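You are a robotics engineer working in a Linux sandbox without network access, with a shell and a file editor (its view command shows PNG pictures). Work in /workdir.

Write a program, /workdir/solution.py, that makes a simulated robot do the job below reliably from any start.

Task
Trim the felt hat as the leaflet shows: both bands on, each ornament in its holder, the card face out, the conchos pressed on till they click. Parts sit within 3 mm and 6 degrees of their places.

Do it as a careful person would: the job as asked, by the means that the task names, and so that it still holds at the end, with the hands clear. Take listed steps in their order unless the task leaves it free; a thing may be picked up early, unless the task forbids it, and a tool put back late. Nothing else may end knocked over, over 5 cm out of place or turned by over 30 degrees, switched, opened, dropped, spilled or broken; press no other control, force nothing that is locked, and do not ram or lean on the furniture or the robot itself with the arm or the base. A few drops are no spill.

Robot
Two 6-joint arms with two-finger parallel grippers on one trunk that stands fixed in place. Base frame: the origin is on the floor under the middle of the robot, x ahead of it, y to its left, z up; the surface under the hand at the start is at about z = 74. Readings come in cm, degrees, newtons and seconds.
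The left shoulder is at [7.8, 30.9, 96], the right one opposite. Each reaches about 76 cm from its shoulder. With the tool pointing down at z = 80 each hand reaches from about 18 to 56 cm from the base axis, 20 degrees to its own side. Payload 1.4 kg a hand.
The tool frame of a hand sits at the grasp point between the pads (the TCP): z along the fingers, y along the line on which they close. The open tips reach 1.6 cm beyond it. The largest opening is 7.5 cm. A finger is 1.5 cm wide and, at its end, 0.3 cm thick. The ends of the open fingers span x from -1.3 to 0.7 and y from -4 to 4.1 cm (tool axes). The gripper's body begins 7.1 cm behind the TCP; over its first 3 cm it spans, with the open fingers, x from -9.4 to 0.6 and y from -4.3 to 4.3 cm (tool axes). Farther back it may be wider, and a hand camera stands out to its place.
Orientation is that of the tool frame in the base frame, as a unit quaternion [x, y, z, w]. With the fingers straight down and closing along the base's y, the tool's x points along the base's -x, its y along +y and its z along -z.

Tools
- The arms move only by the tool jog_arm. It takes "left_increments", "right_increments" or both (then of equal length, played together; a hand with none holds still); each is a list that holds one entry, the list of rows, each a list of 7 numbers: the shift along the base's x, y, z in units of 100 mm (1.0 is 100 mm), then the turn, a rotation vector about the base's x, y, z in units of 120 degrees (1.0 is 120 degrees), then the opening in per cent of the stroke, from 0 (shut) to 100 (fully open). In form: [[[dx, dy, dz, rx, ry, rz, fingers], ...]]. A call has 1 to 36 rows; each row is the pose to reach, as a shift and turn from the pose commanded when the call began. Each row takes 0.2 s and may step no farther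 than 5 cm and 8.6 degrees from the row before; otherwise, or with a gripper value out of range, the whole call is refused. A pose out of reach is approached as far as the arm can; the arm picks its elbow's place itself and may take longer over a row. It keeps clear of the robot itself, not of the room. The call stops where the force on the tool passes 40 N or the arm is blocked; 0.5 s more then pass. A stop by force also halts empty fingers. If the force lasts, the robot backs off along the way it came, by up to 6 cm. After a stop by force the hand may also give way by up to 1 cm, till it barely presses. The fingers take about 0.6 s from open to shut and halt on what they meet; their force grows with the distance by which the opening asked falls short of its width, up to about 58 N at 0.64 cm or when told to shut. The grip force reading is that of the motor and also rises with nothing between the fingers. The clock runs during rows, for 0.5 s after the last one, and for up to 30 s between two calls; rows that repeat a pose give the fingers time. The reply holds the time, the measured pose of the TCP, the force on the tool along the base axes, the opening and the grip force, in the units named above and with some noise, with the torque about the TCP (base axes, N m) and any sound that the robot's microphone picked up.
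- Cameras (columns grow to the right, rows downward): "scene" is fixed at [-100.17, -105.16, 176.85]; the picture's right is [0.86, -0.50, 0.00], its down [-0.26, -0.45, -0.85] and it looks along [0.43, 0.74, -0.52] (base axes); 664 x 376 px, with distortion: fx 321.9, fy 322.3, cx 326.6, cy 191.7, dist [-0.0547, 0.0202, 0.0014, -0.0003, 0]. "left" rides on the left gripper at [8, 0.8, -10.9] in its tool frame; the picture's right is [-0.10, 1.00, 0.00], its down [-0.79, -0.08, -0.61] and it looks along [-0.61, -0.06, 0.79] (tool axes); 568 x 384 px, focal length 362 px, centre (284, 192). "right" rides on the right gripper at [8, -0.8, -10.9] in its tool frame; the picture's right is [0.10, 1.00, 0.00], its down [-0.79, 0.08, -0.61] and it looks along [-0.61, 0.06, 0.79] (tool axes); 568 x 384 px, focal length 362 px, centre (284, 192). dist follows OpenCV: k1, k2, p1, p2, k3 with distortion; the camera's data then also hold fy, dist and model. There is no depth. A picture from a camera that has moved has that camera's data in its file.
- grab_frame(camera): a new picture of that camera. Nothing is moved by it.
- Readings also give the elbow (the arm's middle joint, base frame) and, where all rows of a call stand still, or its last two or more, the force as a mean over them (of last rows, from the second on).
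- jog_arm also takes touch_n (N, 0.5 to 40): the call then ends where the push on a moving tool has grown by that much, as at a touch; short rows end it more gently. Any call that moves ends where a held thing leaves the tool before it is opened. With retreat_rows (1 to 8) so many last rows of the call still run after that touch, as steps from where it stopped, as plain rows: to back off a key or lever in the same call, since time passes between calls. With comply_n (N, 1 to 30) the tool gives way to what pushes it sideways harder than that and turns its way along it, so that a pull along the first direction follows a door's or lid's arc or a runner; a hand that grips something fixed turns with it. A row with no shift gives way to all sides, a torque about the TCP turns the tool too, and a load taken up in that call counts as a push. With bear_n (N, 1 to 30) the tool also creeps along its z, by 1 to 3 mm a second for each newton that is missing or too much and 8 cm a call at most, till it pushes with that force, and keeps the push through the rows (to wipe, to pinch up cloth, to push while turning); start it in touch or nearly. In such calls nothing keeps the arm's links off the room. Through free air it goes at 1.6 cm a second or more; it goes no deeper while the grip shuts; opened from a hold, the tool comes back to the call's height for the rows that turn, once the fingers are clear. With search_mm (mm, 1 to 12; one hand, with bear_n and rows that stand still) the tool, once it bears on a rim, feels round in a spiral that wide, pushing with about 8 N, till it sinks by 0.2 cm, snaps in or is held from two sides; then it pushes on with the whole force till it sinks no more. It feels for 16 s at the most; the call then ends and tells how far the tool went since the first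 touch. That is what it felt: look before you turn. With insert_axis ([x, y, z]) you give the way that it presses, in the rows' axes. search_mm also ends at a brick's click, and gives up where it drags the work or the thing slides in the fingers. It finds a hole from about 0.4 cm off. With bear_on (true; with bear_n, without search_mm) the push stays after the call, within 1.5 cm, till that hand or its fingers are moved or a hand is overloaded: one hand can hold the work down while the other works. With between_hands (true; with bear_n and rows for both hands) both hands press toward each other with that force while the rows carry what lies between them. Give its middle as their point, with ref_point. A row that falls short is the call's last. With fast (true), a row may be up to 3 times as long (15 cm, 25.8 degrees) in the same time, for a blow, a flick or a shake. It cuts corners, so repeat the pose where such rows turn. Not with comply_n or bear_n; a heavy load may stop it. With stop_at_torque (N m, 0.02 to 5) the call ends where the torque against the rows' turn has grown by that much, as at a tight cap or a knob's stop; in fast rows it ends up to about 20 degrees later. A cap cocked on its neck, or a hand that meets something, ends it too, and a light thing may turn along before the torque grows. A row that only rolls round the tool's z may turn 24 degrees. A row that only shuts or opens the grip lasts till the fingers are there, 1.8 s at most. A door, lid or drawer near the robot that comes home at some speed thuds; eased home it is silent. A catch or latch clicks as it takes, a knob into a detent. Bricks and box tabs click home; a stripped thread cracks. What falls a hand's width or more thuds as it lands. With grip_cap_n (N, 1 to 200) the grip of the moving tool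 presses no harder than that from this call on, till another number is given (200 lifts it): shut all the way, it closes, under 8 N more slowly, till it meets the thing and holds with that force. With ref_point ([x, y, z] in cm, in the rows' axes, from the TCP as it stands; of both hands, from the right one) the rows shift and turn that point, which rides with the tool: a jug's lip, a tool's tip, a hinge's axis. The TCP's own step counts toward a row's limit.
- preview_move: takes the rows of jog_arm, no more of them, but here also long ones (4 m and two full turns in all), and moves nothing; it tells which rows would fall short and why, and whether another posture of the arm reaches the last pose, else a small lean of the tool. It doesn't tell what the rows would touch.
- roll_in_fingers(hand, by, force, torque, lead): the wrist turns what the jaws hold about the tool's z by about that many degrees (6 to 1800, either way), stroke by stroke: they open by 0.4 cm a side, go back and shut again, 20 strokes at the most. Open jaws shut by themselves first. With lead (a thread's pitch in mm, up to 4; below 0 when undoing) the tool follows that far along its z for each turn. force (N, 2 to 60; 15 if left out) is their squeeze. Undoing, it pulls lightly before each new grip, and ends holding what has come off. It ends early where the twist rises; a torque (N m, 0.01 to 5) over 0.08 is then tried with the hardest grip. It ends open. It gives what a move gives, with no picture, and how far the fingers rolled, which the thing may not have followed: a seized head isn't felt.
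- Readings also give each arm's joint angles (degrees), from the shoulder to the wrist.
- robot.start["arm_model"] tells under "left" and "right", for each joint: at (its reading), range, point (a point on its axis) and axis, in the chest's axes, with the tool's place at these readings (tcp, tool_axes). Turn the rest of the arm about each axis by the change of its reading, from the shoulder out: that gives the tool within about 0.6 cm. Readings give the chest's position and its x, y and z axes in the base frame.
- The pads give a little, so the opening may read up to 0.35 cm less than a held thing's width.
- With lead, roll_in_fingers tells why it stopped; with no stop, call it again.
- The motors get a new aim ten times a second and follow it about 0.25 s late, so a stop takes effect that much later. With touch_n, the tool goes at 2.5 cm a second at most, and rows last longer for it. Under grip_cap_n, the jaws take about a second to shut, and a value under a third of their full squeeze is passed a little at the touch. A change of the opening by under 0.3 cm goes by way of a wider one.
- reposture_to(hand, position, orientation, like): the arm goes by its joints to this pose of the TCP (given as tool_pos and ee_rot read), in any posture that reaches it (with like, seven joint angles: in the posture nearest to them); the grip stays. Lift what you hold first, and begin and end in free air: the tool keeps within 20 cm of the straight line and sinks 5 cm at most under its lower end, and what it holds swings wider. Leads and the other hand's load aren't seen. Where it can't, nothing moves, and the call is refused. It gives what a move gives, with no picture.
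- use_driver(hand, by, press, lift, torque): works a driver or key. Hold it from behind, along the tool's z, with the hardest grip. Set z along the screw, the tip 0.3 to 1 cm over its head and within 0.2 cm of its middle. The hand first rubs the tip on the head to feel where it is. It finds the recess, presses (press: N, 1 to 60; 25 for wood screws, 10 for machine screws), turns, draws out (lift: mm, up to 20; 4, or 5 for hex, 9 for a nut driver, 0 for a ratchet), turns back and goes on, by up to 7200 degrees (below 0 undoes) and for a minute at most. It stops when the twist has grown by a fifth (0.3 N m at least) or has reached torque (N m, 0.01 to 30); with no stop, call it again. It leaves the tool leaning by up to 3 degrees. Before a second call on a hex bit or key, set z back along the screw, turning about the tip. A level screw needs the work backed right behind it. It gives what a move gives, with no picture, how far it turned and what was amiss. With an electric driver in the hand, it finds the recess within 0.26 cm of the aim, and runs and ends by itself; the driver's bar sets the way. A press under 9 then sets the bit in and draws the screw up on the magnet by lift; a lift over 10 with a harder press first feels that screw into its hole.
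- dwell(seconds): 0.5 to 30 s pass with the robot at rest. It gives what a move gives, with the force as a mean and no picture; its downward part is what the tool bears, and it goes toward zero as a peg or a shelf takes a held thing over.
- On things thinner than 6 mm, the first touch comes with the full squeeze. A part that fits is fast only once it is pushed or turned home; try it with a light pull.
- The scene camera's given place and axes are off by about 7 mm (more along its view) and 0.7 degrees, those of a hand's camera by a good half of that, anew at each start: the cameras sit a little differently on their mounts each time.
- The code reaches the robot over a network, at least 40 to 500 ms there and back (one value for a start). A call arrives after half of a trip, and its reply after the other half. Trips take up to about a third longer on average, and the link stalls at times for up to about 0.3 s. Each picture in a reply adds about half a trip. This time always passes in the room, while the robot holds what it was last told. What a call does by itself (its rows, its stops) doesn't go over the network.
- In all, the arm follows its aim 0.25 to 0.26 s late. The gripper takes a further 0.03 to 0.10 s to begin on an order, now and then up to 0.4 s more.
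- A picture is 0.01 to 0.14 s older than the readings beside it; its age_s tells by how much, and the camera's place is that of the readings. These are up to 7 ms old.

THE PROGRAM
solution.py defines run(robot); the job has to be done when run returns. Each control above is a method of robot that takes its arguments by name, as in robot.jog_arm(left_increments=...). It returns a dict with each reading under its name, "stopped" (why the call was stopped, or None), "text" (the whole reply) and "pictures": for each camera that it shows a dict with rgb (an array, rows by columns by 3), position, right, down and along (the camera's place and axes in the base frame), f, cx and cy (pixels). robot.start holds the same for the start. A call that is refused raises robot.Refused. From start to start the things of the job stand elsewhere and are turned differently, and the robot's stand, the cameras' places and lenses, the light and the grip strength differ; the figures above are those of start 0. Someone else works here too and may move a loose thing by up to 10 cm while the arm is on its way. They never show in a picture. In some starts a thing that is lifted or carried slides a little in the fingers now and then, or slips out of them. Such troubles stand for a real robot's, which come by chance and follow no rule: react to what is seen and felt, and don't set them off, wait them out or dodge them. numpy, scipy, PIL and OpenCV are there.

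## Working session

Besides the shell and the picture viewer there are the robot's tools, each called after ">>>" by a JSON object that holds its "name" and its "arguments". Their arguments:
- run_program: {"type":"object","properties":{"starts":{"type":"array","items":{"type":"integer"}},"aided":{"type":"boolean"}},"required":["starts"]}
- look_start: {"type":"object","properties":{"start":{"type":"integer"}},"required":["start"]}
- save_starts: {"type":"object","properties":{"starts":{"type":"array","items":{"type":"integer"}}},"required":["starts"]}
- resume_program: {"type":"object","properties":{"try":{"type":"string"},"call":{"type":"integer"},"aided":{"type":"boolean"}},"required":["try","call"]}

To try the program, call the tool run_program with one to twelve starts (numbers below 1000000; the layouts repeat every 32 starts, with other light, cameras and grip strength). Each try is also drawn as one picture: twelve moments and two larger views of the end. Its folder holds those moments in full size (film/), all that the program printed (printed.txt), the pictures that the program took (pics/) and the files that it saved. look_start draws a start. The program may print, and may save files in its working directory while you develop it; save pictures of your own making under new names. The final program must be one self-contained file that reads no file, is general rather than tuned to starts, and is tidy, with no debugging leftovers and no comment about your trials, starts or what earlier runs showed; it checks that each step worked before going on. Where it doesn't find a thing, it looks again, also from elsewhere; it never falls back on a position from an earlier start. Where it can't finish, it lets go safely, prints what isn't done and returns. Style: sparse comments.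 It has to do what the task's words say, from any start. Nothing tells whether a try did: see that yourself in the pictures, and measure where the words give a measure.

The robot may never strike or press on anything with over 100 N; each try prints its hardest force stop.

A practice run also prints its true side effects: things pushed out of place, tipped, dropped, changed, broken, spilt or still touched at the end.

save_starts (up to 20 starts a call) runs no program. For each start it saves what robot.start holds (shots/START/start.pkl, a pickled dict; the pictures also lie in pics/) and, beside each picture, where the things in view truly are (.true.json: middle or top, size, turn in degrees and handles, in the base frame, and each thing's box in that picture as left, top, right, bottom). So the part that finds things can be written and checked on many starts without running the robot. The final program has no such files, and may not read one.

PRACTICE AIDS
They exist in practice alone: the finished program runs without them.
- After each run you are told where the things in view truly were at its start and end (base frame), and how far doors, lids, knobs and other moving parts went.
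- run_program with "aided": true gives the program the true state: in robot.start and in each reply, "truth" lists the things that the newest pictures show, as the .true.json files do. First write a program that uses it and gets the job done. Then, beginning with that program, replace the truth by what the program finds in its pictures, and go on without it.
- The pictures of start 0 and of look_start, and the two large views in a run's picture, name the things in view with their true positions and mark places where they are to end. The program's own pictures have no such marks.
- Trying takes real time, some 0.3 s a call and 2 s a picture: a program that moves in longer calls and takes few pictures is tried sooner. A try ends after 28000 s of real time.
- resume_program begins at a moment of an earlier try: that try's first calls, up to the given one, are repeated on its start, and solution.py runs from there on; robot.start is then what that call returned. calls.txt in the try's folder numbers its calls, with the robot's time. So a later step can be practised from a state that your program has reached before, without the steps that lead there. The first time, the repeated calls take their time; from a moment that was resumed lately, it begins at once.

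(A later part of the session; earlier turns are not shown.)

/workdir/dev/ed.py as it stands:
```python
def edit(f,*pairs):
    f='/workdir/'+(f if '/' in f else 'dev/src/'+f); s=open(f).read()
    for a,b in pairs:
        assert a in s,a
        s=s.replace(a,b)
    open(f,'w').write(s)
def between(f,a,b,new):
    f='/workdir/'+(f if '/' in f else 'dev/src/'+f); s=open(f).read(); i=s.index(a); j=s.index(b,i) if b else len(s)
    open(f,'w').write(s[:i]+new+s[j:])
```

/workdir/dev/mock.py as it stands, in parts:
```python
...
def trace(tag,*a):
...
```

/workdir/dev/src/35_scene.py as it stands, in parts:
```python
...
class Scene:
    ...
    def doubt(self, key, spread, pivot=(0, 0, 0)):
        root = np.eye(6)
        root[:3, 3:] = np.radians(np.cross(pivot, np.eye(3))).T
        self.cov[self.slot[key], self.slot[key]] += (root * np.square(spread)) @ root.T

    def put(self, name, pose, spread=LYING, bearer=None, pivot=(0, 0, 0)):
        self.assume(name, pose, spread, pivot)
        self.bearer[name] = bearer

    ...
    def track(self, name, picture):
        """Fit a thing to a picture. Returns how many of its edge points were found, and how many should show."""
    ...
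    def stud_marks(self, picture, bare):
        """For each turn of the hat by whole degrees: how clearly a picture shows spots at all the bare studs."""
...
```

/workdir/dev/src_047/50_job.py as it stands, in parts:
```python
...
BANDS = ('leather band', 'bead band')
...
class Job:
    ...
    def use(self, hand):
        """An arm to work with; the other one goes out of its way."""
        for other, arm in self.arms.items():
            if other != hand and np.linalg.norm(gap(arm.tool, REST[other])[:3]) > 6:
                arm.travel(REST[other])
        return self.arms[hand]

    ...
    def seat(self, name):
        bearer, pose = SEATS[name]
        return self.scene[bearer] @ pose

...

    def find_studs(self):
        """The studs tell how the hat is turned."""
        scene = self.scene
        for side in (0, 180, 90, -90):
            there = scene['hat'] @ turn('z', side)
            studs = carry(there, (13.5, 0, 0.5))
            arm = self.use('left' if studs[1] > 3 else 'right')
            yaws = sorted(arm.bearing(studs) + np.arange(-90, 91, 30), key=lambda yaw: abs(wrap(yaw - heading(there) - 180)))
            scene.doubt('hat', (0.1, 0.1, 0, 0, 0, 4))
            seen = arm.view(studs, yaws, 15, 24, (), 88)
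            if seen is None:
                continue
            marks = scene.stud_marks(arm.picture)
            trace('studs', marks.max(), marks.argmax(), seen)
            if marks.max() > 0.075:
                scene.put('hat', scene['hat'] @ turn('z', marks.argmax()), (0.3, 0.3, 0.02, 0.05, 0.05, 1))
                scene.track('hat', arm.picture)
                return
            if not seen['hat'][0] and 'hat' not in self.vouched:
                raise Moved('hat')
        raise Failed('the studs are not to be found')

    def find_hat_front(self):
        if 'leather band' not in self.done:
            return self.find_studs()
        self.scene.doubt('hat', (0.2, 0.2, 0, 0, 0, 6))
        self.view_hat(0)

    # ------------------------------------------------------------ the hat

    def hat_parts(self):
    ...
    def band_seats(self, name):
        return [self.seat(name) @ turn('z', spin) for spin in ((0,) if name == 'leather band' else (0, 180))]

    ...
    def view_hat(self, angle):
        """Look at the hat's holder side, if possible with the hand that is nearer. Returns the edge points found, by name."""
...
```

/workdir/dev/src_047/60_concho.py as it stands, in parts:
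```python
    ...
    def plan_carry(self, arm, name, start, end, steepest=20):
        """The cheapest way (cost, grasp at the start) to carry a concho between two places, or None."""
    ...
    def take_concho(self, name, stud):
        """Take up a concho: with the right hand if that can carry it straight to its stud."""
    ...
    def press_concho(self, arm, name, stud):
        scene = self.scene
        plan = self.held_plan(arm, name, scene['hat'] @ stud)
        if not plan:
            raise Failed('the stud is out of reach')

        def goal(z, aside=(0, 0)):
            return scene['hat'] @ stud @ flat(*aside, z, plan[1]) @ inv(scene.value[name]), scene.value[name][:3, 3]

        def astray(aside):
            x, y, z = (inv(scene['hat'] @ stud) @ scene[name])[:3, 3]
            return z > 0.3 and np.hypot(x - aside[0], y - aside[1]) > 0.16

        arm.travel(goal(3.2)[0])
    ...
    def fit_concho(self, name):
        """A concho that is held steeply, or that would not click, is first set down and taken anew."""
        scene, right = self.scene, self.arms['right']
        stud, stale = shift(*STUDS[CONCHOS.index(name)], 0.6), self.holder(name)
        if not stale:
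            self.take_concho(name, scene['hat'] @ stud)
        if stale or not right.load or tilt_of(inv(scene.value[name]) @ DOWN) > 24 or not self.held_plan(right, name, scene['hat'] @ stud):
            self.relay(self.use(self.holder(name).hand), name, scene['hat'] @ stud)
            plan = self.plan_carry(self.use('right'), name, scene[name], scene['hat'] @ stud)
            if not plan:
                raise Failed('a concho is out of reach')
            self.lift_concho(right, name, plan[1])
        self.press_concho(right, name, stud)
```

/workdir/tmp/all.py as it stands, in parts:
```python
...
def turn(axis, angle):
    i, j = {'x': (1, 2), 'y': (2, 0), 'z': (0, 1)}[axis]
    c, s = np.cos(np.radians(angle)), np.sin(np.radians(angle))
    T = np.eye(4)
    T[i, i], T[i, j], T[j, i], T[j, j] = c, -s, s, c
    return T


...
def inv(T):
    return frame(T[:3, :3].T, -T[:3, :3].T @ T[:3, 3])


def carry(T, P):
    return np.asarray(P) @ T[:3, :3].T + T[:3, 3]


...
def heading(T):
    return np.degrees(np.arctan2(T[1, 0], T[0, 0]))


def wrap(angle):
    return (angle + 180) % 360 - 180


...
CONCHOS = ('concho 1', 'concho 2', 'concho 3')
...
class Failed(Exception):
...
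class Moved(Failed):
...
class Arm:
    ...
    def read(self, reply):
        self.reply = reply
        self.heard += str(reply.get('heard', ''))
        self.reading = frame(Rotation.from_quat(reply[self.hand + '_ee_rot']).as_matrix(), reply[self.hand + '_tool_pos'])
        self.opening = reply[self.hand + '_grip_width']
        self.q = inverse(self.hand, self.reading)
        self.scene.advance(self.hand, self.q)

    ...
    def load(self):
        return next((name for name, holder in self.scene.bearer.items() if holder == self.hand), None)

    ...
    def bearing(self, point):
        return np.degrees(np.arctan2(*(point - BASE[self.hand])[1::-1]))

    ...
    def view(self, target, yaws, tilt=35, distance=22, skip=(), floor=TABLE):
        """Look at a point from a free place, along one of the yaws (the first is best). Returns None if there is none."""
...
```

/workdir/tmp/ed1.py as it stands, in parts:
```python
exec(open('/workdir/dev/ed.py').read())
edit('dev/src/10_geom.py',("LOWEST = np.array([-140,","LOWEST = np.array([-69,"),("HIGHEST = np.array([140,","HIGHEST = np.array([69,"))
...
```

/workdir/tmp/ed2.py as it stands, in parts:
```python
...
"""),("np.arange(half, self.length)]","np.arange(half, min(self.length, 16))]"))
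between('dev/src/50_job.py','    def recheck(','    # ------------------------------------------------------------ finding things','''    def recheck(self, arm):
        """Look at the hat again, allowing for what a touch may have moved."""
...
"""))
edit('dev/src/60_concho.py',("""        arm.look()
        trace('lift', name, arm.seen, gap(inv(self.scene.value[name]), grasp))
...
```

```bash
cd /workdir; export OMP_NUM_THREADS=1; cat > tmp/e.py <<'E'
exec(open('/workdir/dev/ed.py').read())
between('50_job.py','    def find_studs(self):','    def find_hat_front','''    def sight_studs(self, side, bands=()):
        """Look for the bare studs on one side of the hat; they tell how it is turned. These bands stay where they were seen."""
        scene, there = self.scene, self.scene['hat'] @ turn('z', side)
        studs = carry(there, (13.5, 0, 0.5))
        arm = self.use('left' if studs[1] > 3 else 'right')
        yaws = sorted(arm.bearing(studs) + np.arange(-90, 91, 30), key=lambda yaw: abs(wrap(yaw - heading(there) - 180)))
        seen = arm.view(studs, yaws, 15, 24, CONCHOS, 88)
        if seen is None:
            return False
        marks = scene.stud_marks(arm.picture, [name not in self.done for name in CONCHOS])
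        in_place = any(seen[name][0] for name in ('hat', *bands)) or 'hat' in self.vouched
        if bands:
            marks *= in_place * (np.abs(wrap(np.arange(360))) < 11)
        trace('studs', marks.max(), marks.argmax(), seen)
        if marks.max() < 0.075:
            if not in_place:
                raise Moved('hat')
            return False
        spin = turn('z', marks.argmax())
        scene.put('hat', scene['hat'] @ spin, (0.3, 0.3, 0.02, 0.05, 0.05, 1))
        scene.track('hat', arm.picture)
        for name in bands:
            scene.value[name] = inv(spin) @ scene.value[name]
            scene.doubt(name, (0.03, 0.03, 0, 0, 0, 0.8))
            scene.track(name, arm.picture)
            trace('beneath', name, heading(scene.value[name]), heading(scene['hat']), tru('hat'))
        return True

    def find_studs(self):
        for side in (0, 180, 90, -90):
            self.scene.doubt('hat', (0.1, 0.1, 0, 0, 0, 4))
            if self.sight_studs(side):
                return
        raise Failed('the studs are not to be found')

''')
edit('50_job.py',('''        self.view_hat(0)
        return True
''','''        self.view_hat(0)
        self.sight_studs(0, BANDS[:BANDS.index(name) + 1])
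        return True
'''))
edit('60_concho.py',('''        if not stale:
            self.take_concho(''','''        if not stale:
            if name == CONCHOS[0]:
                self.sight_studs(0, BANDS)
            self.take_concho('''),
('''name, scene['hat'] @ stud)
            plan = self.plan_carry(self.use('right')''','''name, scene['hat'] @ stud)
            if stale:
                self.sight_studs(0, BANDS)
            plan = self.plan_carry(self.use('right')'''))
E
python3 tmp/e.py
cat > dev/beadyaw.py <<'E'
import glob,re,pickle,numpy as np
for d in sorted(sum((glob.glob('/workdir/runs/%s_*'%r) for r in __import__('sys').argv[1:]),[])):
    T=open(d+'/trace.txt').read().splitlines(); L=pickle.load(open(d+'/log.pkl','rb'))['log']
    def y(n,name):
        for e in L[n-1::-1]:
            for t in e['r'].get('truth') or []:
                if t['name']==name: return t['yaw']
    out=[]
    for k in ('release bead','DONE bead','DONE sweep','DONE card','DONE concho 3','DONE daisy','DONE pheasant'):
        l=[l for l in T if k in l]
        if l:
            n=int(l[-1][1:].split()[0]); h=y(n,'western felt hat'); out.append('%2.0f/%2.0f'%((y(n,'turquoise bead hat band')-h+90)%180-90,y(n,'leather hat band')-h))
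    print(d[-3:],'  '.join(out))
E
python3 dev/beadyaw.py 044 045 050
```

```text
320 -1/ 1   0/ 1   0/ 2   1/ 2   0/ 1   0/ 1
322 -1/ 2  -1/ 2   0/ 2   0/ 2   0/ 2  -1/ 1
323  0/ 1   1/ 1   0/ 1   0/ 1   0/ 1
324  0/-3   1/-3   4/ 0   4/ 0   3/-1   3/-1
326  0/ 0   1/ 0   1/ 0   1/ 0   0/-1   0/-1
327  0/-3   1/-3   3/ 0   2/-1   2/-1   2/-1
328 -1/ 0   0/ 0   1/ 1   2/ 2   1/ 1   0/ 0
329  0/ 0   1/ 0   1/ 0  -1/-2  -1/-2
330  0/ 1   0/ 1   1/ 1   1/ 2   0/ 1   0/ 1
331  0/-2   2/-2   3/ 0   3/ 0   3/ 0   3/ 0
334 -1/ 4   1/ 4   1/ 3   0/ 3   0/ 3
347  0/ 2   0/ 1   0/ 2   0/ 2   0/ 1   0/ 1
355 -1/ 3   0/ 3   0/ 3  -1/ 2  -1/ 2  -2/ 1  -2/ 1
361  0/ 4   1/ 4   1/ 4  -1/ 3  -1/ 2  -2/ 1  -2/ 2
366  0/ 4   1/ 4   1/ 4   0/ 3  -1/ 2  -1/ 2  -1/ 2
368  0/-3   2/-3   2/-3   4/ 0   4/ 0   4/ 0   4/ 0
369 -2/-1  -1/ 0  -1/ 0   0/ 1   0/ 1   0/ 1   0/ 0
370 -1/ 2  -1/ 2  -1/ 2  -1/ 1  -1/ 1  -2/ 0  -1/ 1
371  0/ 1   0/ 1   0/ 1   1/ 2   1/ 2   1/ 2   1/ 2
373 -1/-2   0/-2   0/-2   3/ 1   3/ 1   2/ 0   1/-1
375 -1/-3   1/-2   1/-2   0/-3   1/-2   0/-3   0/-3
380  0/ 5   1/ 5   1/ 5  -1/ 3  -1/ 3  -1/ 2  -2/ 2
382 -2/-1   0/-1   0/-1   1/ 0   1/ 0   0/-1   0/-1
383  0/-2   2/-2   2/-2   3/ 0   3/ 0   2/-1   2/-1
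450  0/ 1   1/ 1   1/ 1   2/ 2   2/ 2   2/ 2   1/ 1
451  0/ 3   0/ 3   0/ 3   0/ 2   0/ 3   0/ 3   0/ 2
456 -1/-5   1/-5   1/-5   4/-1   3/-1   3/-2   3/-2
457  5/ 4   6/ 4   6/ 4   5/ 4   5/ 3   4/ 3   4/ 2
458 -1/ 5   0/ 5   0/ 5  -1/ 3  -2/ 3  -1/ 3  -1/ 3
459 -1/-4   1/-4   1/-4   4/-1   4/ 0   4/-1   3/-1
463  0/ 2   0/ 2   0/ 2   0/ 3   0/ 2  -1/ 2  -1/ 2
469 -1/ 0   0/-1   0/-1   2/ 1   1/ 1   0/ 0   0/ 0
470  0/ 0   0/ 0   0/ 0   1/ 1   1/ 1   2/ 2   1/ 1
474 -1/ 2   0/ 2   0/ 2   0/ 2   1/ 3   0/ 2   0/ 2
475 -1/ 2   0/ 2   0/ 2  -1/ 1  -3/-1  -3/ 0  -3/-1
477  1/-3   0/-3   0/-3   3/ 0   3/ 0   3/ 0   4/ 1
```

```bash
cd /workdir; export OMP_NUM_THREADS=1; cat > tmp/e.py <<'E'
exec(open('/workdir/dev/ed.py').read())
between('50_job.py','    def band_seats(self, name):','    def lift_band','''    def band_seats(self, name):
        """The beads fit either way round. They take on a part of the leather's turn, since both are later squared together."""
        spins = (0,) if name == 'leather band' else np.clip(0.4 * heading(self.scene.value['leather band']), -2, 2) + (0, 180)
        return [self.seat(name) @ turn('z', spin) for spin in spins]

''')
E
python3 tmp/e.py; diff -r dev/src_047 dev/src; dev/build.sh final; python3 dev/lint.py; timeout 200 python3 dev/mock.py "[9]"; dev/build.sh full
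```

```text
diff -r dev/src_047/35_scene.py dev/src/35_scene.py
241,242c241,242
<     def stud_marks(self, picture):
<         """For each turn of the hat by whole degrees: how clearly a picture shows spots at all three studs."""
---
>     def stud_marks(self, picture, bare):
>         """For each turn of the hat by whole degrees: how clearly a picture shows spots at all the bare studs."""
250c250
<         studs = np.array([carry(turn('z', yaw), np.c_[STUDS, [0.55] * 3]) for yaw in range(360)])
---
>         studs = np.array([carry(turn('z', yaw), np.c_[STUDS, [0.55] * 3][bare]) for yaw in range(360)])
diff -r dev/src_047/50_job.py dev/src/50_job.py
247a248,275
>     def sight_studs(self, side, bands=()):
>         """Look for the bare studs on one side of the hat; they tell how it is turned. These bands stay where they were seen."""
>         scene, there = self.scene, self.scene['hat'] @ turn('z', side)
>         studs = carry(there, (13.5, 0, 0.5))
>         arm = self.use('left' if studs[1] > 3 else 'right')
>         yaws = sorted(arm.bearing(studs) + np.arange(-90, 91, 30), key=lambda yaw: abs(wrap(yaw - heading(there) - 180)))
>         seen = arm.view(studs, yaws, 15, 24, CONCHOS, 88)
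>         if seen is None:
>             return False
>         marks = scene.stud_marks(arm.picture, [name not in self.done for name in CONCHOS])
>         in_place = any(seen[name][0] for name in ('hat', *bands)) or 'hat' in self.vouched
>         if bands:
>             marks *= in_place * (np.abs(wrap(np.arange(360))) < 11)
>         trace('studs', marks.max(), marks.argmax(), seen)
>         if marks.max() < 0.075:
>             if not in_place:
>                 raise Moved('hat')
>             return False
>         spin = turn('z', marks.argmax())
>         scene.put('hat', scene['hat'] @ spin, (0.3, 0.3, 0.02, 0.05, 0.05, 1))
>         scene.track('hat', arm.picture)
>         for name in bands:
>             scene.value[name] = inv(spin) @ scene.value[name]
>             scene.doubt(name, (0.03, 0.03, 0, 0, 0, 0.8))
>             scene.track(name, arm.picture)
>             trace('beneath', name, heading(scene.value[name]), heading(scene['hat']), tru('hat'))
>         return True
> 
249,250d276
<         """The studs tell how the hat is turned."""
<         scene = self.scene
252,264c278,279
<             there = scene['hat'] @ turn('z', side)
<             studs = carry(there, (13.5, 0, 0.5))
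<             arm = self.use('left' if studs[1] > 3 else 'right')
<             yaws = sorted(arm.bearing(studs) + np.arange(-90, 91, 30), key=lambda yaw: abs(wrap(yaw - heading(there) - 180)))
<             scene.doubt('hat', (0.1, 0.1, 0, 0, 0, 4))
<             seen = arm.view(studs, yaws, 15, 24, (), 88)
<             if seen is None:
<                 continue
<             marks = scene.stud_marks(arm.picture)
<             trace('studs', marks.max(), marks.argmax(), seen)
<             if marks.max() > 0.075:
<                 scene.put('hat', scene['hat'] @ turn('z', marks.argmax()), (0.3, 0.3, 0.02, 0.05, 0.05, 1))
<                 scene.track('hat', arm.picture)
---
>             self.scene.doubt('hat', (0.1, 0.1, 0, 0, 0, 4))
>             if self.sight_studs(side):
266,267d280
<             if not seen['hat'][0] and 'hat' not in self.vouched:
<                 raise Moved('hat')
386c399,401
<         return [self.seat(name) @ turn('z', spin) for spin in ((0,) if name == 'leather band' else (0, 180))]
---
>         """The beads fit either way round. They take on a part of the leather's turn, since both are later squared together."""
>         spins = (0,) if name == 'leather band' else np.clip(0.4 * heading(self.scene.value['leather band']), -2, 2) + (0, 180)
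>         return [self.seat(name) @ turn('z', spin) for spin in spins]
463a479
>         self.sight_studs(0, BANDS[:BANDS.index(name) + 1])
diff -r dev/src_047/60_concho.py dev/src/60_concho.py
280a281,282
>             if name == CONCHOS[0]:
>                 self.sight_studs(0, BANDS)
283a286,287
>             if stale:
>                 self.sight_studs(0, BANDS)
2289 solution.py
unused def run
unused def __contains__
unused def __getitem__
long lines [] lines 2289
9 clock 975 cpu 19 | leat r 1.2, bead r 0.8, pushhat r [ 2. -1.], card 2.9, c1 l 0.0 t0, relay 0.8, c2 l 0.0 t0, relay 0.0, c3 r 2.3 t25, relay 0.1, star 0.0, heart 0.0, daisy 0.1, flower 0.4, red 0.1, teal 0.1, pheasant 0.2
2415 solution.py
```

>>> {"name": "run_program", "arguments": {"starts": [456,457,459,462,463,464,465,469,471,476,478,479], "aided": true}}

```text
start 456: the program ran to its end; ended at 1096 s after 667 calls; force stops 0; side effects: none; picture: runs/051_start456/film.png
truly, at the start (base frame, cm): western felt hat middle [42.5, -4.0, 79.6], turned -90.0 degrees; leather hat band middle [32.8, 28.4, 76.2], turned -90.0 degrees; turquoise bead hat band middle [31.5, -35.8, 76.0], turned -86.0 degrees; barred pheasant feather middle [48.2, 31.4, 82.6], turned -90.0 degrees; teal feather middle [48.4, 19.9, 82.0], turned -90.0 degrees; red feather middle [48.3, 37.3, 81.4], turned -90.0 degrees; dried button flower middle [48.2, 25.7, 80.3], turned -90.0 degrees; star hat pick middle [48.5, -43.0, 78.7], turned -86.0 degrees; heart hat pick middle [47.6, -31.5, 78.5], turned -86.0 degrees; daisy hat pick middle [48.0, -37.3, 78.6], turned -86.0 degrees; silver concho middle [43.1, 47.4, 74.5], turned -180.0 degrees; hat pick board middle [35.9, -35.4, 75.5],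 turned -86.0 degrees; feather board middle [36.6, 28.7, 75.9], turned -90.0 degrees
truly, at the end (base frame, cm): western felt hat middle [47.2, -2.1, 79.6], turned -91.0 degrees; leather hat band middle [46.7, -2.1, 75.9], turned -89.0 degrees; turquoise bead hat band middle [47.1, -1.9, 77.7], turned 90.0 degrees; barred pheasant feather middle [44.4, 7.9, 82.6], turned -105.0 degrees; teal feather middle [41.7, 6.3, 81.9], turned -102.0 degrees; red feather middle [39.5, 4.2, 81.4], turned -97.0 degrees; dried button flower middle [38.2, 1.0, 80.3], turned -93.0 degrees; star hat pick middle [39.6, -8.4, 78.7], turned -81.0 degrees; heart hat pick middle [42.0, -11.0, 78.5], turned -76.0 degrees; daisy hat pick middle [45.1, -12.6, 78.6], turned -70.0 degrees; silver concho middle [47.0, -15.8, 75.1], turned 161.0 degrees; silver concho middle [42.6, -14.9, 75.1], turned 100.0 degrees; silver concho middle [51.5, -15.0, 75.1], turned -49.0 degrees; hat pick board middle [35.9, -35.4, 75.5], turned -86.0 degrees; feather board middle [36.6, 28.7, 75.9], turned -90.0 degrees
27 118 FAILED hat the hat is not where it was
not done [] 1095

start 457: the program ran to its end; ended at 1120 s after 692 calls; force stops 0; side effects: none; picture: runs/051_start457/film.png
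truly, at the start (base frame, cm): western felt hat middle [39.3, -9.6, 79.6], turned -88.0 degrees; leather hat band middle [27.0, 24.2, 76.2], turned -83.0 degrees; turquoise bead hat band middle [27.9, -40.7, 76.0], turned -90.0 degrees; barred pheasant feather middle [44.2, 24.0, 82.6], turned -91.0 degrees; teal feather middle [44.3, 12.4, 82.0], turned -91.0 degrees; red feather middle [44.3, 29.8, 81.4], turned -91.0 degrees; dried button flower middle [44.2, 18.2, 80.3], turned -91.0 degrees; star hat pick middle [44.4, -49.1, 78.7], turned -89.0 degrees; heart hat pick middle [44.3, -37.5, 78.5], turned -89.0 degrees; daisy hat pick middle [44.3, -43.3, 78.6], turned -89.0 degrees; small playing card middle [44.0, -31.9, 77.8], turned -90.0 degrees; silver concho middle [44.7, 41.7, 74.5], turned -13.0 degrees; hat pick board middle [32.4, -40.7, 75.5], turned -90.0 degrees; feather board middle [32.5, 21.3, 75.9], turned -91.0 degrees
truly, at the end (base frame, cm): western felt hat middle [40.6, -11.0, 79.6], turned -91.0 degrees; leather hat band middle [40.1, -11.0, 75.9], turned -92.0 degrees; turquoise bead hat band middle [40.6, -11.0, 77.7], turned -93.0 degrees; barred pheasant feather middle [38.2, -0.9, 82.6], turned -109.0 degrees; teal feather middle [35.1, -1.4, 81.9], turned -104.0 degrees; red feather middle [33.0, -4.5, 81.4], turned -100.0 degrees; dried button flower middle [31.7, -7.3, 80.3], turned -96.0 degrees; star hat pick middle [32.7, -16.7, 78.7], turned -83.0 degrees; heart hat pick middle [35.0, -19.6, 78.5], turned -79.0 degrees; daisy hat pick middle [38.1, -21.2, 78.6], turned -73.0 degrees; small playing card middle [31.1, -11.3, 77.8], turned -90.0 degrees; silver concho middle [40.3, -24.8, 75.1], turned -61.0 degrees;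 silver concho middle [35.9, -23.8, 75.1], turned -103.0 degrees; silver concho middle [44.8, -24.0, 75.0], turned -52.0 degrees; hat pick board middle [32.4, -40.7, 75.5], turned -90.0 degrees; feather board middle [32.5, 21.3, 75.9], turned -91.0 degrees
not done [] 1119

start 459: the program ran to its end; ended at 1292 s after 883 calls; force stops 0; side effects: none; picture: runs/051_start459/film.png
truly, at the start (base frame, cm): western felt hat middle [34.9, -4.8, 79.6], turned 5.0 degrees; leather hat band middle [28.8, 27.6, 76.2], turned -90.0 degrees; turquoise bead hat band middle [25.0, -35.1, 76.0], turned -91.0 degrees; barred pheasant feather middle [44.1, 30.8, 82.6], turned -90.0 degrees; teal feather middle [44.4, 19.2, 82.0], turned -90.0 degrees; red feather middle [44.2, 36.6, 81.4], turned -90.0 degrees; dried button flower middle [44.2, 25.0, 80.3], turned -90.0 degrees; heart hat pick middle [41.4, -32.2, 78.5], turned -90.0 degrees; small playing card middle [41.2, -26.6, 77.8], turned -91.0 degrees; silver concho middle [29.3, 32.7, 75.3], turned -90.0 degrees; silver concho middle [42.7, 44.4, 74.5], turned -31.0 degrees; silver concho middle [49.2, 40.5, 74.5], turned -160.0 degrees; feather board middle [32.5, 28.0, 75.9], turned -90.0 degrees; hat pick board middle [29.5, -35.2, 75.5], turned -91.0 degrees; hat trimming leaflet middle [67.2, -2.7, 87.3], turned -98.0 degrees
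truly, at the end (base frame, cm): western felt hat middle [34.6, -4.7, 79.6], turned -84.0 degrees; leather hat band middle [34.1, -4.9, 75.9], turned -85.0 degrees; turquoise bead hat band middle [34.6, -4.8, 77.7], turned -84.0 degrees; barred pheasant feather middle [31.0, 5.3, 82.6], turned -102.0 degrees; teal feather middle [28.0, 3.9, 81.9], turned -98.0 degrees; red feather middle [26.4, 0.8, 81.4], turned -93.0 degrees; dried button flower middle [25.1, -2.3, 80.3], turned -89.0 degrees; star hat pick middle [27.5, -11.5, 78.7], turned -76.0 degrees; heart hat pick middle [30.2, -14.1, 78.5], turned -72.0 degrees; daisy hat pick middle [33.3, -15.4, 78.6], turned -66.0 degrees; small playing card middle [25.1, -6.3, 77.8], turned -85.0 degrees; silver concho middle [32.0, -18.1, 75.3], turned -141.0 degrees; silver concho middle [36.2, -18.4, 75.1], turned -94.0 degrees; silver concho middle [40.5, -17.1, 75.0], turned 157.0 degrees; hat pick board middle [29.5, -35.2, 75.5], turned -91.0 degrees; feather board middle [32.5, 28.0, 75.9], turned -90.0 degrees
not done [] 1292

start 462: the program ran to its end; ended at 1167 s after 646 calls; force stops 0; side effects: none; picture: runs/051_start462/film.png
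truly, at the start (base frame, cm): western felt hat middle [35.6, -9.5, 79.6], turned -91.0 degrees; leather hat band middle [28.3, 22.9, 76.2], turned -86.0 degrees; turquoise bead hat band middle [28.6, -41.2, 76.0], turned -86.0 degrees; barred pheasant feather middle [43.3, 27.2, 82.6], turned -86.0 degrees; teal feather middle [44.5, 15.7, 82.0], turned -86.0 degrees; red feather middle [42.9, 33.0, 81.4], turned -86.0 degrees; dried button flower middle [43.8, 21.5, 80.3], turned -86.0 degrees; star hat pick middle [45.5, -48.6, 78.7], turned -86.0 degrees; heart hat pick middle [44.8, -37.1, 78.5], turned -86.0 degrees; daisy hat pick middle [45.2, -42.8, 78.6], turned -86.0 degrees; small playing card middle [44.2, -31.4, 77.8], turned -86.0 degrees; silver concho middle [46.7, 33.7, 75.1], turned -65.0 degrees; silver concho middle [41.4, 12.3, 75.3], turned 98.0 degrees; silver concho middle [47.7, 27.0, 74.9], turned 66.0 degrees; hat pick board middle [33.0, -40.9, 75.5], turned -86.0 degrees; feather board middle [31.9, 23.6, 75.9], turned -86.0 degrees
truly, at the end (base frame, cm): western felt hat middle [35.3, -9.0, 79.6], turned -91.0 degrees; leather hat band middle [34.8, -9.1, 75.9], turned -89.0 degrees; turquoise bead hat band middle [35.3, -9.0, 77.7], turned -90.0 degrees; barred pheasant feather middle [32.6, 0.9, 82.6], turned -107.0 degrees; teal feather middle [29.8, -0.6, 81.9], turned -103.0 degrees; red feather middle [27.6, -3.1, 81.4], turned -98.0 degrees; dried button flower middle [26.5, -5.9, 80.3], turned -94.0 degrees; star hat pick middle [27.7, -15.1, 78.7], turned -81.0 degrees; heart hat pick middle [30.1, -17.9, 78.5], turned -77.0 degrees; daisy hat pick middle [33.3, -19.5, 78.6], turned -71.0 degrees; small playing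 card middle [25.6, -9.7, 77.8], turned -89.0 degrees; silver concho middle [35.1, -22.8, 75.1], turned 23.0 degrees; silver concho middle [30.7, -21.8, 75.1], turned -153.0 degrees; silver concho middle [39.6, -21.9, 75.1], turned 7.0 degrees; hat pick board middle [33.0, -40.9, 75.5], turned -86.0 degrees; feather board middle [31.9, 23.6, 75.9], turned -86.0 degrees
not done [] 1166

start 463: the program ran to its end; ended at 1089 s after 709 calls; force stops 0; side effects: none; picture: runs/051_start463/film.png
truly, at the start (base frame, cm): western felt hat middle [42.7, -14.1, 79.6], turned -90.0 degrees; leather hat band middle [35.1, 15.6, 76.2], turned -93.0 degrees; turquoise bead hat band middle [33.5, -44.7, 76.0], turned -92.0 degrees; barred pheasant feather middle [49.1, 20.8, 82.6], turned -90.0 degrees; teal feather middle [49.4, 9.2, 82.0], turned -90.0 degrees; red feather middle [49.2, 26.6, 81.4], turned -90.0 degrees; dried button flower middle [49.2, 15.0, 80.3], turned -90.0 degrees; heart hat pick middle [50.0, -42.2, 78.5], turned -92.0 degrees; daisy hat pick middle [49.8, -48.0, 78.6], turned -92.0 degrees; small playing card middle [49.9, -36.5, 77.8], turned -92.0 degrees; silver concho middle [32.5, 35.2, 74.5], turned 83.0 degrees; silver concho middle [53.2, 11.0, 75.0], turned -80.0 degrees; hat pick board middle [38.0, -44.8, 75.5], turned -92.0 degrees; feather board middle [37.5, 18.0, 75.9], turned -90.0 degrees; hat trimming leaflet middle [71.0, -15.7, 87.3], turned -88.0 degrees
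truly, at the end (base frame, cm): western felt hat middle [42.7, -13.8, 79.6], turned -89.0 degrees; leather hat band middle [42.3, -13.8, 75.9], turned -89.0 degrees; turquoise bead hat band middle [42.8, -13.8, 77.7], turned -90.0 degrees; barred pheasant feather middle [39.9, -3.2, 82.6], turned -106.0 degrees; teal feather middle [36.8, -4.5, 81.9], turned -101.0 degrees; red feather middle [35.3, -7.7, 81.4], turned -97.0 degrees; dried button flower middle [33.9, -10.7, 80.3], turned -94.0 degrees; star hat pick middle [35.2, -20.0, 78.7], turned -81.0 degrees; heart hat pick middle [37.6, -22.6, 78.5], turned -76.0 degrees; daisy hat pick middle [40.8, -24.3, 78.6], turned -71.0 degrees; small playing card middle [33.5, -14.5, 77.8], turned -89.0 degrees; silver concho middle [38.4, -26.8, 75.1], turned 22.0 degrees; silver concho middle [42.9, -27.6, 75.1], turned 63.0 degrees; hat pick board middle [38.0, -44.8, 75.5], turned -92.0 degrees; feather board middle [37.5, 18.0, 75.9], turned -90.0 degrees
302 527 FAILED concho 3 the concho 3 is not where it was
not done [] 1089

start 464: the program ran to its end; ended at 1047 s after 713 calls; force stops 0; side effects: none; picture: runs/051_start464/film.png
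truly, at the start (base frame, cm): western felt hat middle [37.4, -4.5, 79.6], turned -90.0 degrees; leather hat band middle [27.6, 27.0, 76.2], turned -89.0 degrees; turquoise bead hat band middle [27.4, -36.0, 76.0], turned -93.0 degrees; barred pheasant feather middle [42.9, 30.5, 82.6], turned -89.0 degrees; teal feather middle [43.4, 18.9, 82.0], turned -89.0 degrees; red feather middle [42.8, 36.3, 81.4], turned -89.0 degrees; dried button flower middle [43.1, 24.7, 80.3], turned -89.0 degrees; star hat pick middle [43.4, -45.2, 78.7], turned -92.0 degrees; heart hat pick middle [44.0, -33.7, 78.5], turned -93.0 degrees; daisy hat pick middle [43.7, -39.5, 78.6], turned -92.0 degrees; silver concho middle [51.7, 33.6, 74.5], turned 13.0 degrees; silver concho middle [46.5, 40.2, 75.1], turned -12.0 degrees; silver concho middle [34.3, 45.3, 74.5], turned -104.0 degrees; hat pick board middle [31.9, -36.2, 75.5], turned -93.0 degrees; feather board middle [31.3, 27.5, 75.9], turned -89.0 degrees
truly, at the end (base frame, cm): western felt hat middle [37.7, -4.6, 79.6], turned -90.0 degrees; leather hat band middle [37.2, -4.8, 75.9], turned -90.0 degrees; turquoise bead hat band middle [37.7, -4.7, 77.7], turned 90.0 degrees; barred pheasant feather middle [35.2, 5.7, 82.6], turned -108.0 degrees; teal feather middle [32.0, 4.7, 81.9], turned -103.0 degrees; red feather middle [30.1, 1.6, 81.4], turned -99.0 degrees; dried button flower middle [28.8, -1.3, 80.3], turned -95.0 degrees; star hat pick middle [29.9, -10.6, 78.7], turned -83.0 degrees; heart hat pick middle [32.2, -13.5, 78.5], turned -78.0 degrees; daisy hat pick middle [35.5, -15.2, 78.6], turned -72.0 degrees; small playing card middle [28.2, -5.3, 77.8], turned -89.0 degrees; silver concho middle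 [42.1, -17.5, 75.0], turned -57.0 degrees; silver concho middle [37.7, -18.4, 75.1], turned -71.0 degrees; silver concho middle [33.2, -17.4, 75.2], turned -174.0 degrees; hat pick board middle [31.9, -36.2, 75.5], turned -92.0 degrees; feather board middle [31.3, 27.4, 75.9], turned -89.0 degrees
238 417 FAILED concho 2 the concho 2 is not where it was
not done [] 1046

start 465: the program ran to its end; ended at 1064 s after 669 calls; force stops 0; side effects: none; picture: runs/051_start465/film.png
truly, at the start (base frame, cm): western felt hat middle [42.5, -4.0, 79.6], turned -90.0 degrees; leather hat band middle [33.8, 26.9, 76.2], turned -173.0 degrees; turquoise bead hat band middle [32.8, -36.5, 76.0], turned -87.0 degrees; barred pheasant feather middle [48.4, 31.5, 82.6], turned -87.0 degrees; teal feather middle [49.3, 20.0, 82.0], turned -87.0 degrees; red feather middle [48.1, 37.3, 81.4], turned -87.0 degrees; dried button flower middle [48.8, 25.8, 80.3], turned -87.0 degrees; star hat pick middle [49.7, -44.0, 78.7], turned -86.0 degrees; heart hat pick middle [49.1, -32.4, 78.5], turned -86.0 degrees; daisy hat pick middle [49.4, -38.2, 78.6], turned -86.0 degrees; silver concho middle [40.3, 41.6, 74.9], turned 180.0 degrees; hat pick board middle [37.3, -36.2, 75.5], turned -87.0 degrees; feather board middle [36.9, 28.1, 75.9], turned -87.0 degrees
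truly, at the end (base frame, cm): western felt hat middle [42.5, -4.2, 79.6], turned -90.0 degrees; leather hat band middle [41.9, -4.2, 75.9], turned -90.0 degrees; turquoise bead hat band middle [42.6, -4.2, 77.7], turned -90.0 degrees; barred pheasant feather middle [39.8, 5.9, 82.6], turned -108.0 degrees; teal feather middle [36.9, 4.3, 81.9], turned -103.0 degrees; red feather middle [34.7, 1.9, 81.4], turned -98.0 degrees; dried button flower middle [33.7, -0.7, 80.3], turned -93.0 degrees; star hat pick middle [34.7, -10.1, 78.7], turned -82.0 degrees; heart hat pick middle [37.0, -12.9, 78.5], turned -77.0 degrees; daisy hat pick middle [40.2, -14.6, 78.6], turned -72.0 degrees; small playing card middle [33.0, -4.8, 77.8], turned -90.0 degrees; silver concho middle [38.1, -17.1, 75.1], turned -5.0 degrees; silver concho middle [47.0, -17.1, 75.1], turned 27.0 degrees; silver concho middle [42.5, -18.0, 75.1], turned -50.0 degrees; hat pick board middle [37.4, -36.2, 75.5], turned -86.0 degrees; feather board middle [36.9, 28.1, 75.9], turned -87.0 degrees
not done [] 1063

start 469: the program ran to its end; ended at 1495 s after 809 calls; force stops 0; side effects: none; picture: runs/051_start469/film.png
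truly, at the start (base frame, cm): western felt hat middle [45.4, -8.4, 79.6], turned 178.0 degrees; leather hat band middle [37.2, 22.0, 76.2], turned -90.0 degrees; turquoise bead hat band middle [38.4, -38.3, 76.0], turned -93.0 degrees; barred pheasant feather middle [52.6, 25.2, 82.6], turned -90.0 degrees; teal feather middle [52.9, 13.6, 82.0], turned -90.0 degrees; dried button flower middle [52.7, 19.4, 80.3], turned -90.0 degrees; heart hat pick middle [55.0, -36.3, 78.5], turned -93.0 degrees; daisy hat pick middle [54.6, -42.0, 78.6], turned -93.0 degrees; small playing card middle [55.1, -30.6, 77.8], turned -93.0 degrees; silver concho middle [52.1, 39.4, 74.5], turned -144.0 degrees; silver concho middle [68.1, 24.3, 74.5], turned 58.0 degrees; silver concho middle [61.6, 19.5, 74.5], turned 163.0 degrees; hat pick board middle [42.9, -38.6, 75.5], turned -93.0 degrees; feather board middle [41.0, 22.4, 75.9], turned -90.0 degrees
truly, at the end (base frame, cm): western felt hat middle [45.5, -8.0, 79.6], turned -90.0 degrees; leather hat band middle [44.9, -8.1, 75.9], turned -90.0 degrees; turquoise bead hat band middle [45.4, -8.0, 77.7], turned -90.0 degrees; barred pheasant feather middle [42.8, 2.3, 82.6], turned -108.0 degrees; teal feather middle [39.7, 1.2, 82.0], turned -103.0 degrees; red feather middle [38.0, -1.8, 81.4], turned -99.0 degrees; dried button flower middle [36.6, -4.7, 80.3], turned -94.0 degrees; star hat pick middle [37.6, -13.9, 78.7], turned -82.0 degrees; heart hat pick middle [40.1, -16.9, 78.5], turned -77.0 degrees; daisy hat pick middle [43.2, -18.5, 78.6], turned -72.0 degrees; small playing card middle [35.7, -8.5, 77.8], turned -90.0 degrees; silver concho middle [41.1, -20.9, 75.1], turned 75.0 degrees; silver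 concho middle [50.0, -20.9, 75.1], turned -52.0 degrees; silver concho middle [45.6, -21.8, 75.1], turned 23.0 degrees; hat pick board middle [42.7, -38.5, 75.5], turned -94.0 degrees; feather board middle [40.9, 22.3, 75.9], turned -90.0 degrees
not done [] 1494

start 471: the program ran to its end; ended at 1061 s after 637 calls; force stops 0; side effects: none; picture: runs/051_start471/film.png
truly, at the start (base frame, cm): western felt hat middle [41.9, -13.1, 79.6], turned -88.0 degrees; leather hat band middle [31.4, 17.9, 76.2], turned 93.0 degrees; turquoise bead hat band middle [31.3, -47.0, 76.0], turned -82.0 degrees; barred pheasant feather middle [49.1, 20.8, 82.6], turned -90.0 degrees; teal feather middle [49.4, 9.2, 82.0], turned -90.0 degrees; red feather middle [49.2, 26.6, 81.4], turned -90.0 degrees; dried button flower middle [49.2, 15.0, 80.3], turned -90.0 degrees; star hat pick middle [48.7, -53.2, 78.7], turned -82.0 degrees; heart hat pick middle [47.2, -41.8, 78.5], turned -82.0 degrees; daisy hat pick middle [47.9, -47.5, 78.6], turned -82.0 degrees; small playing card middle [46.2, -36.2, 77.8], turned -82.0 degrees; silver concho middle [45.0, 35.8, 74.5], turned 52.0 degrees; silver concho middle [50.2, 35.1, 74.5], turned 111.0 degrees; feather board middle [37.5, 18.0, 75.9], turned -90.0 degrees; hat pick board middle [35.8, -46.4, 75.5], turned -82.0 degrees
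truly, at the end (base frame, cm): western felt hat middle [42.1, -12.9, 79.6], turned -88.0 degrees; leather hat band middle [41.5, -12.9, 75.9], turned -91.0 degrees; turquoise bead hat band middle [41.9, -12.8, 77.7], turned -88.0 degrees; barred pheasant feather middle [39.7, -2.4, 82.6], turned -109.0 degrees; teal feather middle [36.5, -3.4, 81.9], turned -104.0 degrees; red feather middle [34.8, -6.2, 81.4], turned -100.0 degrees; dried button flower middle [33.1, -9.5, 80.3], turned -96.0 degrees; star hat pick middle [34.2, -18.7, 78.7], turned -83.0 degrees; heart hat pick middle [36.5, -21.6, 78.5], turned -78.0 degrees; daisy hat pick middle [39.7, -23.5, 78.6], turned -72.0 degrees; small playing card middle [32.5, -13.4, 77.8], turned -90.0 degrees; silver concho middle [38.0, -25.9, 75.1], turned -18.0 degrees; silver concho middle [42.4, -26.7, 75.1], turned 112.0 degrees; hat pick board middle [35.7, -46.4, 75.5], turned -82.0 degrees; feather board middle [37.5, 18.0, 75.9], turned -90.0 degrees
not done [] 1061

start 476: the program ran to its end; ended at 1188 s after 795 calls; force stops 0; side effects: none; picture: runs/051_start476/film.png
truly, at the start (base frame, cm): western felt hat middle [37.5, -14.0, 79.6], turned -90.0 degrees; leather hat band middle [27.1, 16.7, 76.2], turned -90.0 degrees; turquoise bead hat band middle [28.5, -46.1, 76.0], turned -85.0 degrees; barred pheasant feather middle [42.5, 19.8, 82.6], turned -90.0 degrees; teal feather middle [42.7, 8.2, 82.0], turned -90.0 degrees; red feather middle [42.6, 25.6, 81.4], turned -90.0 degrees; dried button flower middle [42.5, 14.0, 80.3], turned -90.0 degrees; star hat pick middle [45.7, -53.1, 78.7], turned -85.0 degrees; heart hat pick middle [44.7, -41.6, 78.5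], turned -85.0 degrees; daisy hat pick middle [45.1, -47.4, 78.6], turned -85.0 degrees; small playing card middle [43.9, -36.0, 77.8], turned -85.0 degrees; silver concho middle [41.4, 37.1, 74.5], turned 90.0 degrees; silver concho middle [64.6, 12.5, 74.5], turned -143.0 degrees; hat pick board middle [33.0, -45.7, 75.5], turned -85.0 degrees; feather board middle [30.8, 17.1, 75.9], turned -90.0 degrees
truly, at the end (base frame, cm): western felt hat middle [39.3, -15.5, 79.6], turned -95.0 degrees; leather hat band middle [38.8, -15.4, 75.9], turned -94.0 degrees; turquoise bead hat band middle [39.3, -15.4, 77.7], turned 84.0 degrees; barred pheasant feather middle [37.4, -4.2, 82.6], turned -112.0 degrees; teal feather middle [34.2, -5.7, 81.9], turned -108.0 degrees; red feather middle [32.2, -8.6, 81.4], turned -103.0 degrees; dried button flower middle [30.7, -11.5, 80.3], turned -98.0 degrees; star hat pick middle [31.1, -20.7, 78.7], turned -87.0 degrees; heart hat pick middle [33.3, -23.8, 78.5], turned -81.0 degrees; daisy hat pick middle [36.3, -25.7, 78.6], turned -76.0 degrees; small playing card middle [29.6, -15.3, 77.8], turned -94.0 degrees; silver concho middle [33.8, -28.0, 75.1], turned 35.0 degrees; silver concho middle [38.1, -29.3, 75.1], turned 23.0 degrees; hat pick board middle [33.0, -45.7, 75.5], turned -85.0 degrees; feather board middle [30.8, 17.1, 75.9], turned -90.0 degrees
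not done [] 1187

start 478: the program ran to its end; ended at 1178 s after 653 calls; force stops 0; side effects: none; picture: runs/051_start478/film.png
truly, at the start (base frame, cm): western felt hat middle [44.1, -9.6, 79.6], turned -87.0 degrees; leather hat band middle [33.8, 22.6, 76.2], turned -90.0 degrees; turquoise bead hat band middle [30.5, -41.7, 76.0], turned -88.0 degrees; barred pheasant feather middle [49.1, 25.8, 82.6], turned -90.0 degrees; teal feather middle [49.4, 14.2, 82.0], turned -90.0 degrees; red feather middle [49.2, 31.6, 81.4], turned -90.0 degrees; dried button flower middle [49.2, 20.0, 80.3], turned -90.0 degrees; star hat pick middle [47.3, -49.5, 78.7], turned -87.0 degrees; heart hat pick middle [46.8, -37.9, 78.5], turned -88.0 degrees; daisy hat pick middle [47.1, -43.7, 78.6], turned -87.0 degrees; small playing card middle [46.3, -32.3, 77.8], turned -88.0 degrees; silver concho middle [45.1, 39.9, 74.5], turned 19.0 degrees; silver concho middle [38.0, 43.1, 74.5], turned 177.0 degrees; hat pick board middle [35.0, -41.5, 75.5], turned -88.0 degrees; feather board middle [37.5, 23.0, 75.9], turned -90.0 degrees
truly, at the end (base frame, cm): western felt hat middle [44.2, -9.0, 79.6], turned -86.0 degrees; leather hat band middle [43.7, -9.1, 75.9], turned -84.0 degrees; turquoise bead hat band middle [44.2, -9.0, 77.7], turned -86.0 degrees; barred pheasant feather middle [40.5, 1.0, 82.6], turned -102.0 degrees; teal feather middle [37.9, -1.1, 81.9], turned -97.0 degrees; red feather middle [36.1, -3.7, 81.4], turned -92.0 degrees; dried button flower middle [35.0, -6.5, 80.3], turned -88.0 degrees; star hat pick middle [37.1, -15.8, 78.7], turned -76.0 degrees; heart hat pick middle [39.7, -18.3, 78.5], turned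 -72.0 degrees; daisy hat pick middle [43.1, -19.7, 78.6], turned -66.0 degrees; small playing card middle [34.6, -10.5, 77.8], turned -84.0 degrees; silver concho middle [45.0, -22.8, 75.1], turned 2.0 degrees; silver concho middle [40.6, -22.2, 75.1], turned 169.0 degrees; silver concho middle [49.4, -21.6, 75.0], turned -116.0 degrees; hat pick board middle [35.0, -41.5, 75.5], turned -88.0 degrees; feather board middle [37.5, 23.0, 75.9], turned -90.0 degrees
not done [] 1178

start 479: the program ran to its end; ended at 1220 s after 686 calls; force stops 0; side effects: none; picture: runs/051_start479/film.png
truly, at the start (base frame, cm): western felt hat middle [35.6, -8.9, 79.6], turned -89.0 degrees; leather hat band middle [27.3, 26.0, 76.2], turned -97.0 degrees; turquoise bead hat band middle [28.4, -40.1, 76.0], turned -89.0 degrees; barred pheasant feather middle [42.9, 27.3, 82.6], turned -97.0 degrees; teal feather middle [41.8, 15.8, 82.0], turned -97.0 degrees; red feather middle [43.6, 33.1, 81.4], turned -97.0 degrees; dried button flower middle [42.2, 21.6, 80.3], turned -97.0 degrees; star hat pick middle [45.0, -48.3, 78.7], turned -89.0 degrees; daisy hat pick middle [44.8, -42.6, 78.6], turned -89.0 degrees; small playing card middle [44.4, -31.1, 77.8], turned -89.0 degrees; silver concho middle [41.3, 37.7, 75.1], turned -171.0 degrees; silver concho middle [39.5, 11.5, 75.0], turned 8.0 degrees; silver concho middle [37.9, 16.8, 75.3], turned 85.0 degrees; hat pick board middle [32.9, -40.0, 75.5], turned -89.0 degrees; feather board middle [31.0, 26.0, 75.9], turned -97.0 degrees
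truly, at the end (base frame, cm): western felt hat middle [35.3, -8.4, 79.6], turned -89.0 degrees; leather hat band middle [34.7, -8.4, 75.9], turned -89.0 degrees; turquoise bead hat band middle [35.3, -8.4, 77.7], turned -88.0 degrees; barred pheasant feather middle [32.7, 2.0, 82.6], turned -106.0 degrees; teal feather middle [29.5, 0.9, 82.0], turned -102.0 degrees; red feather middle [27.8, -2.2, 81.4], turned -98.0 degrees; dried button flower middle [26.2, -5.1, 80.3], turned -94.0 degrees; star hat pick middle [27.6, -14.4, 78.7], turned -81.0 degrees; heart hat pick middle [30.0, -17.2, 78.5], turned -77.0 degrees; daisy hat pick middle [33.1, -18.7, 78.6], turned -71.0 degrees; small playing card middle [25.6, -9.0, 77.8], turned -89.0 degrees; silver concho middle [40.1, -21.2, 75.1], turned -7.0 degrees; silver concho middle [35.6, -22.2, 75.1], turned -51.0 degrees; silver concho middle [31.2, -21.3, 75.1], turned 138.0 degrees; hat pick board middle [32.8, -40.1, 75.5], turned -89.0 degrees; feather board middle [31.0, 25.9, 75.9], turned -97.0 degrees
31 132 FAILED leather band the leather band is not where it was
not done [] 1219
```

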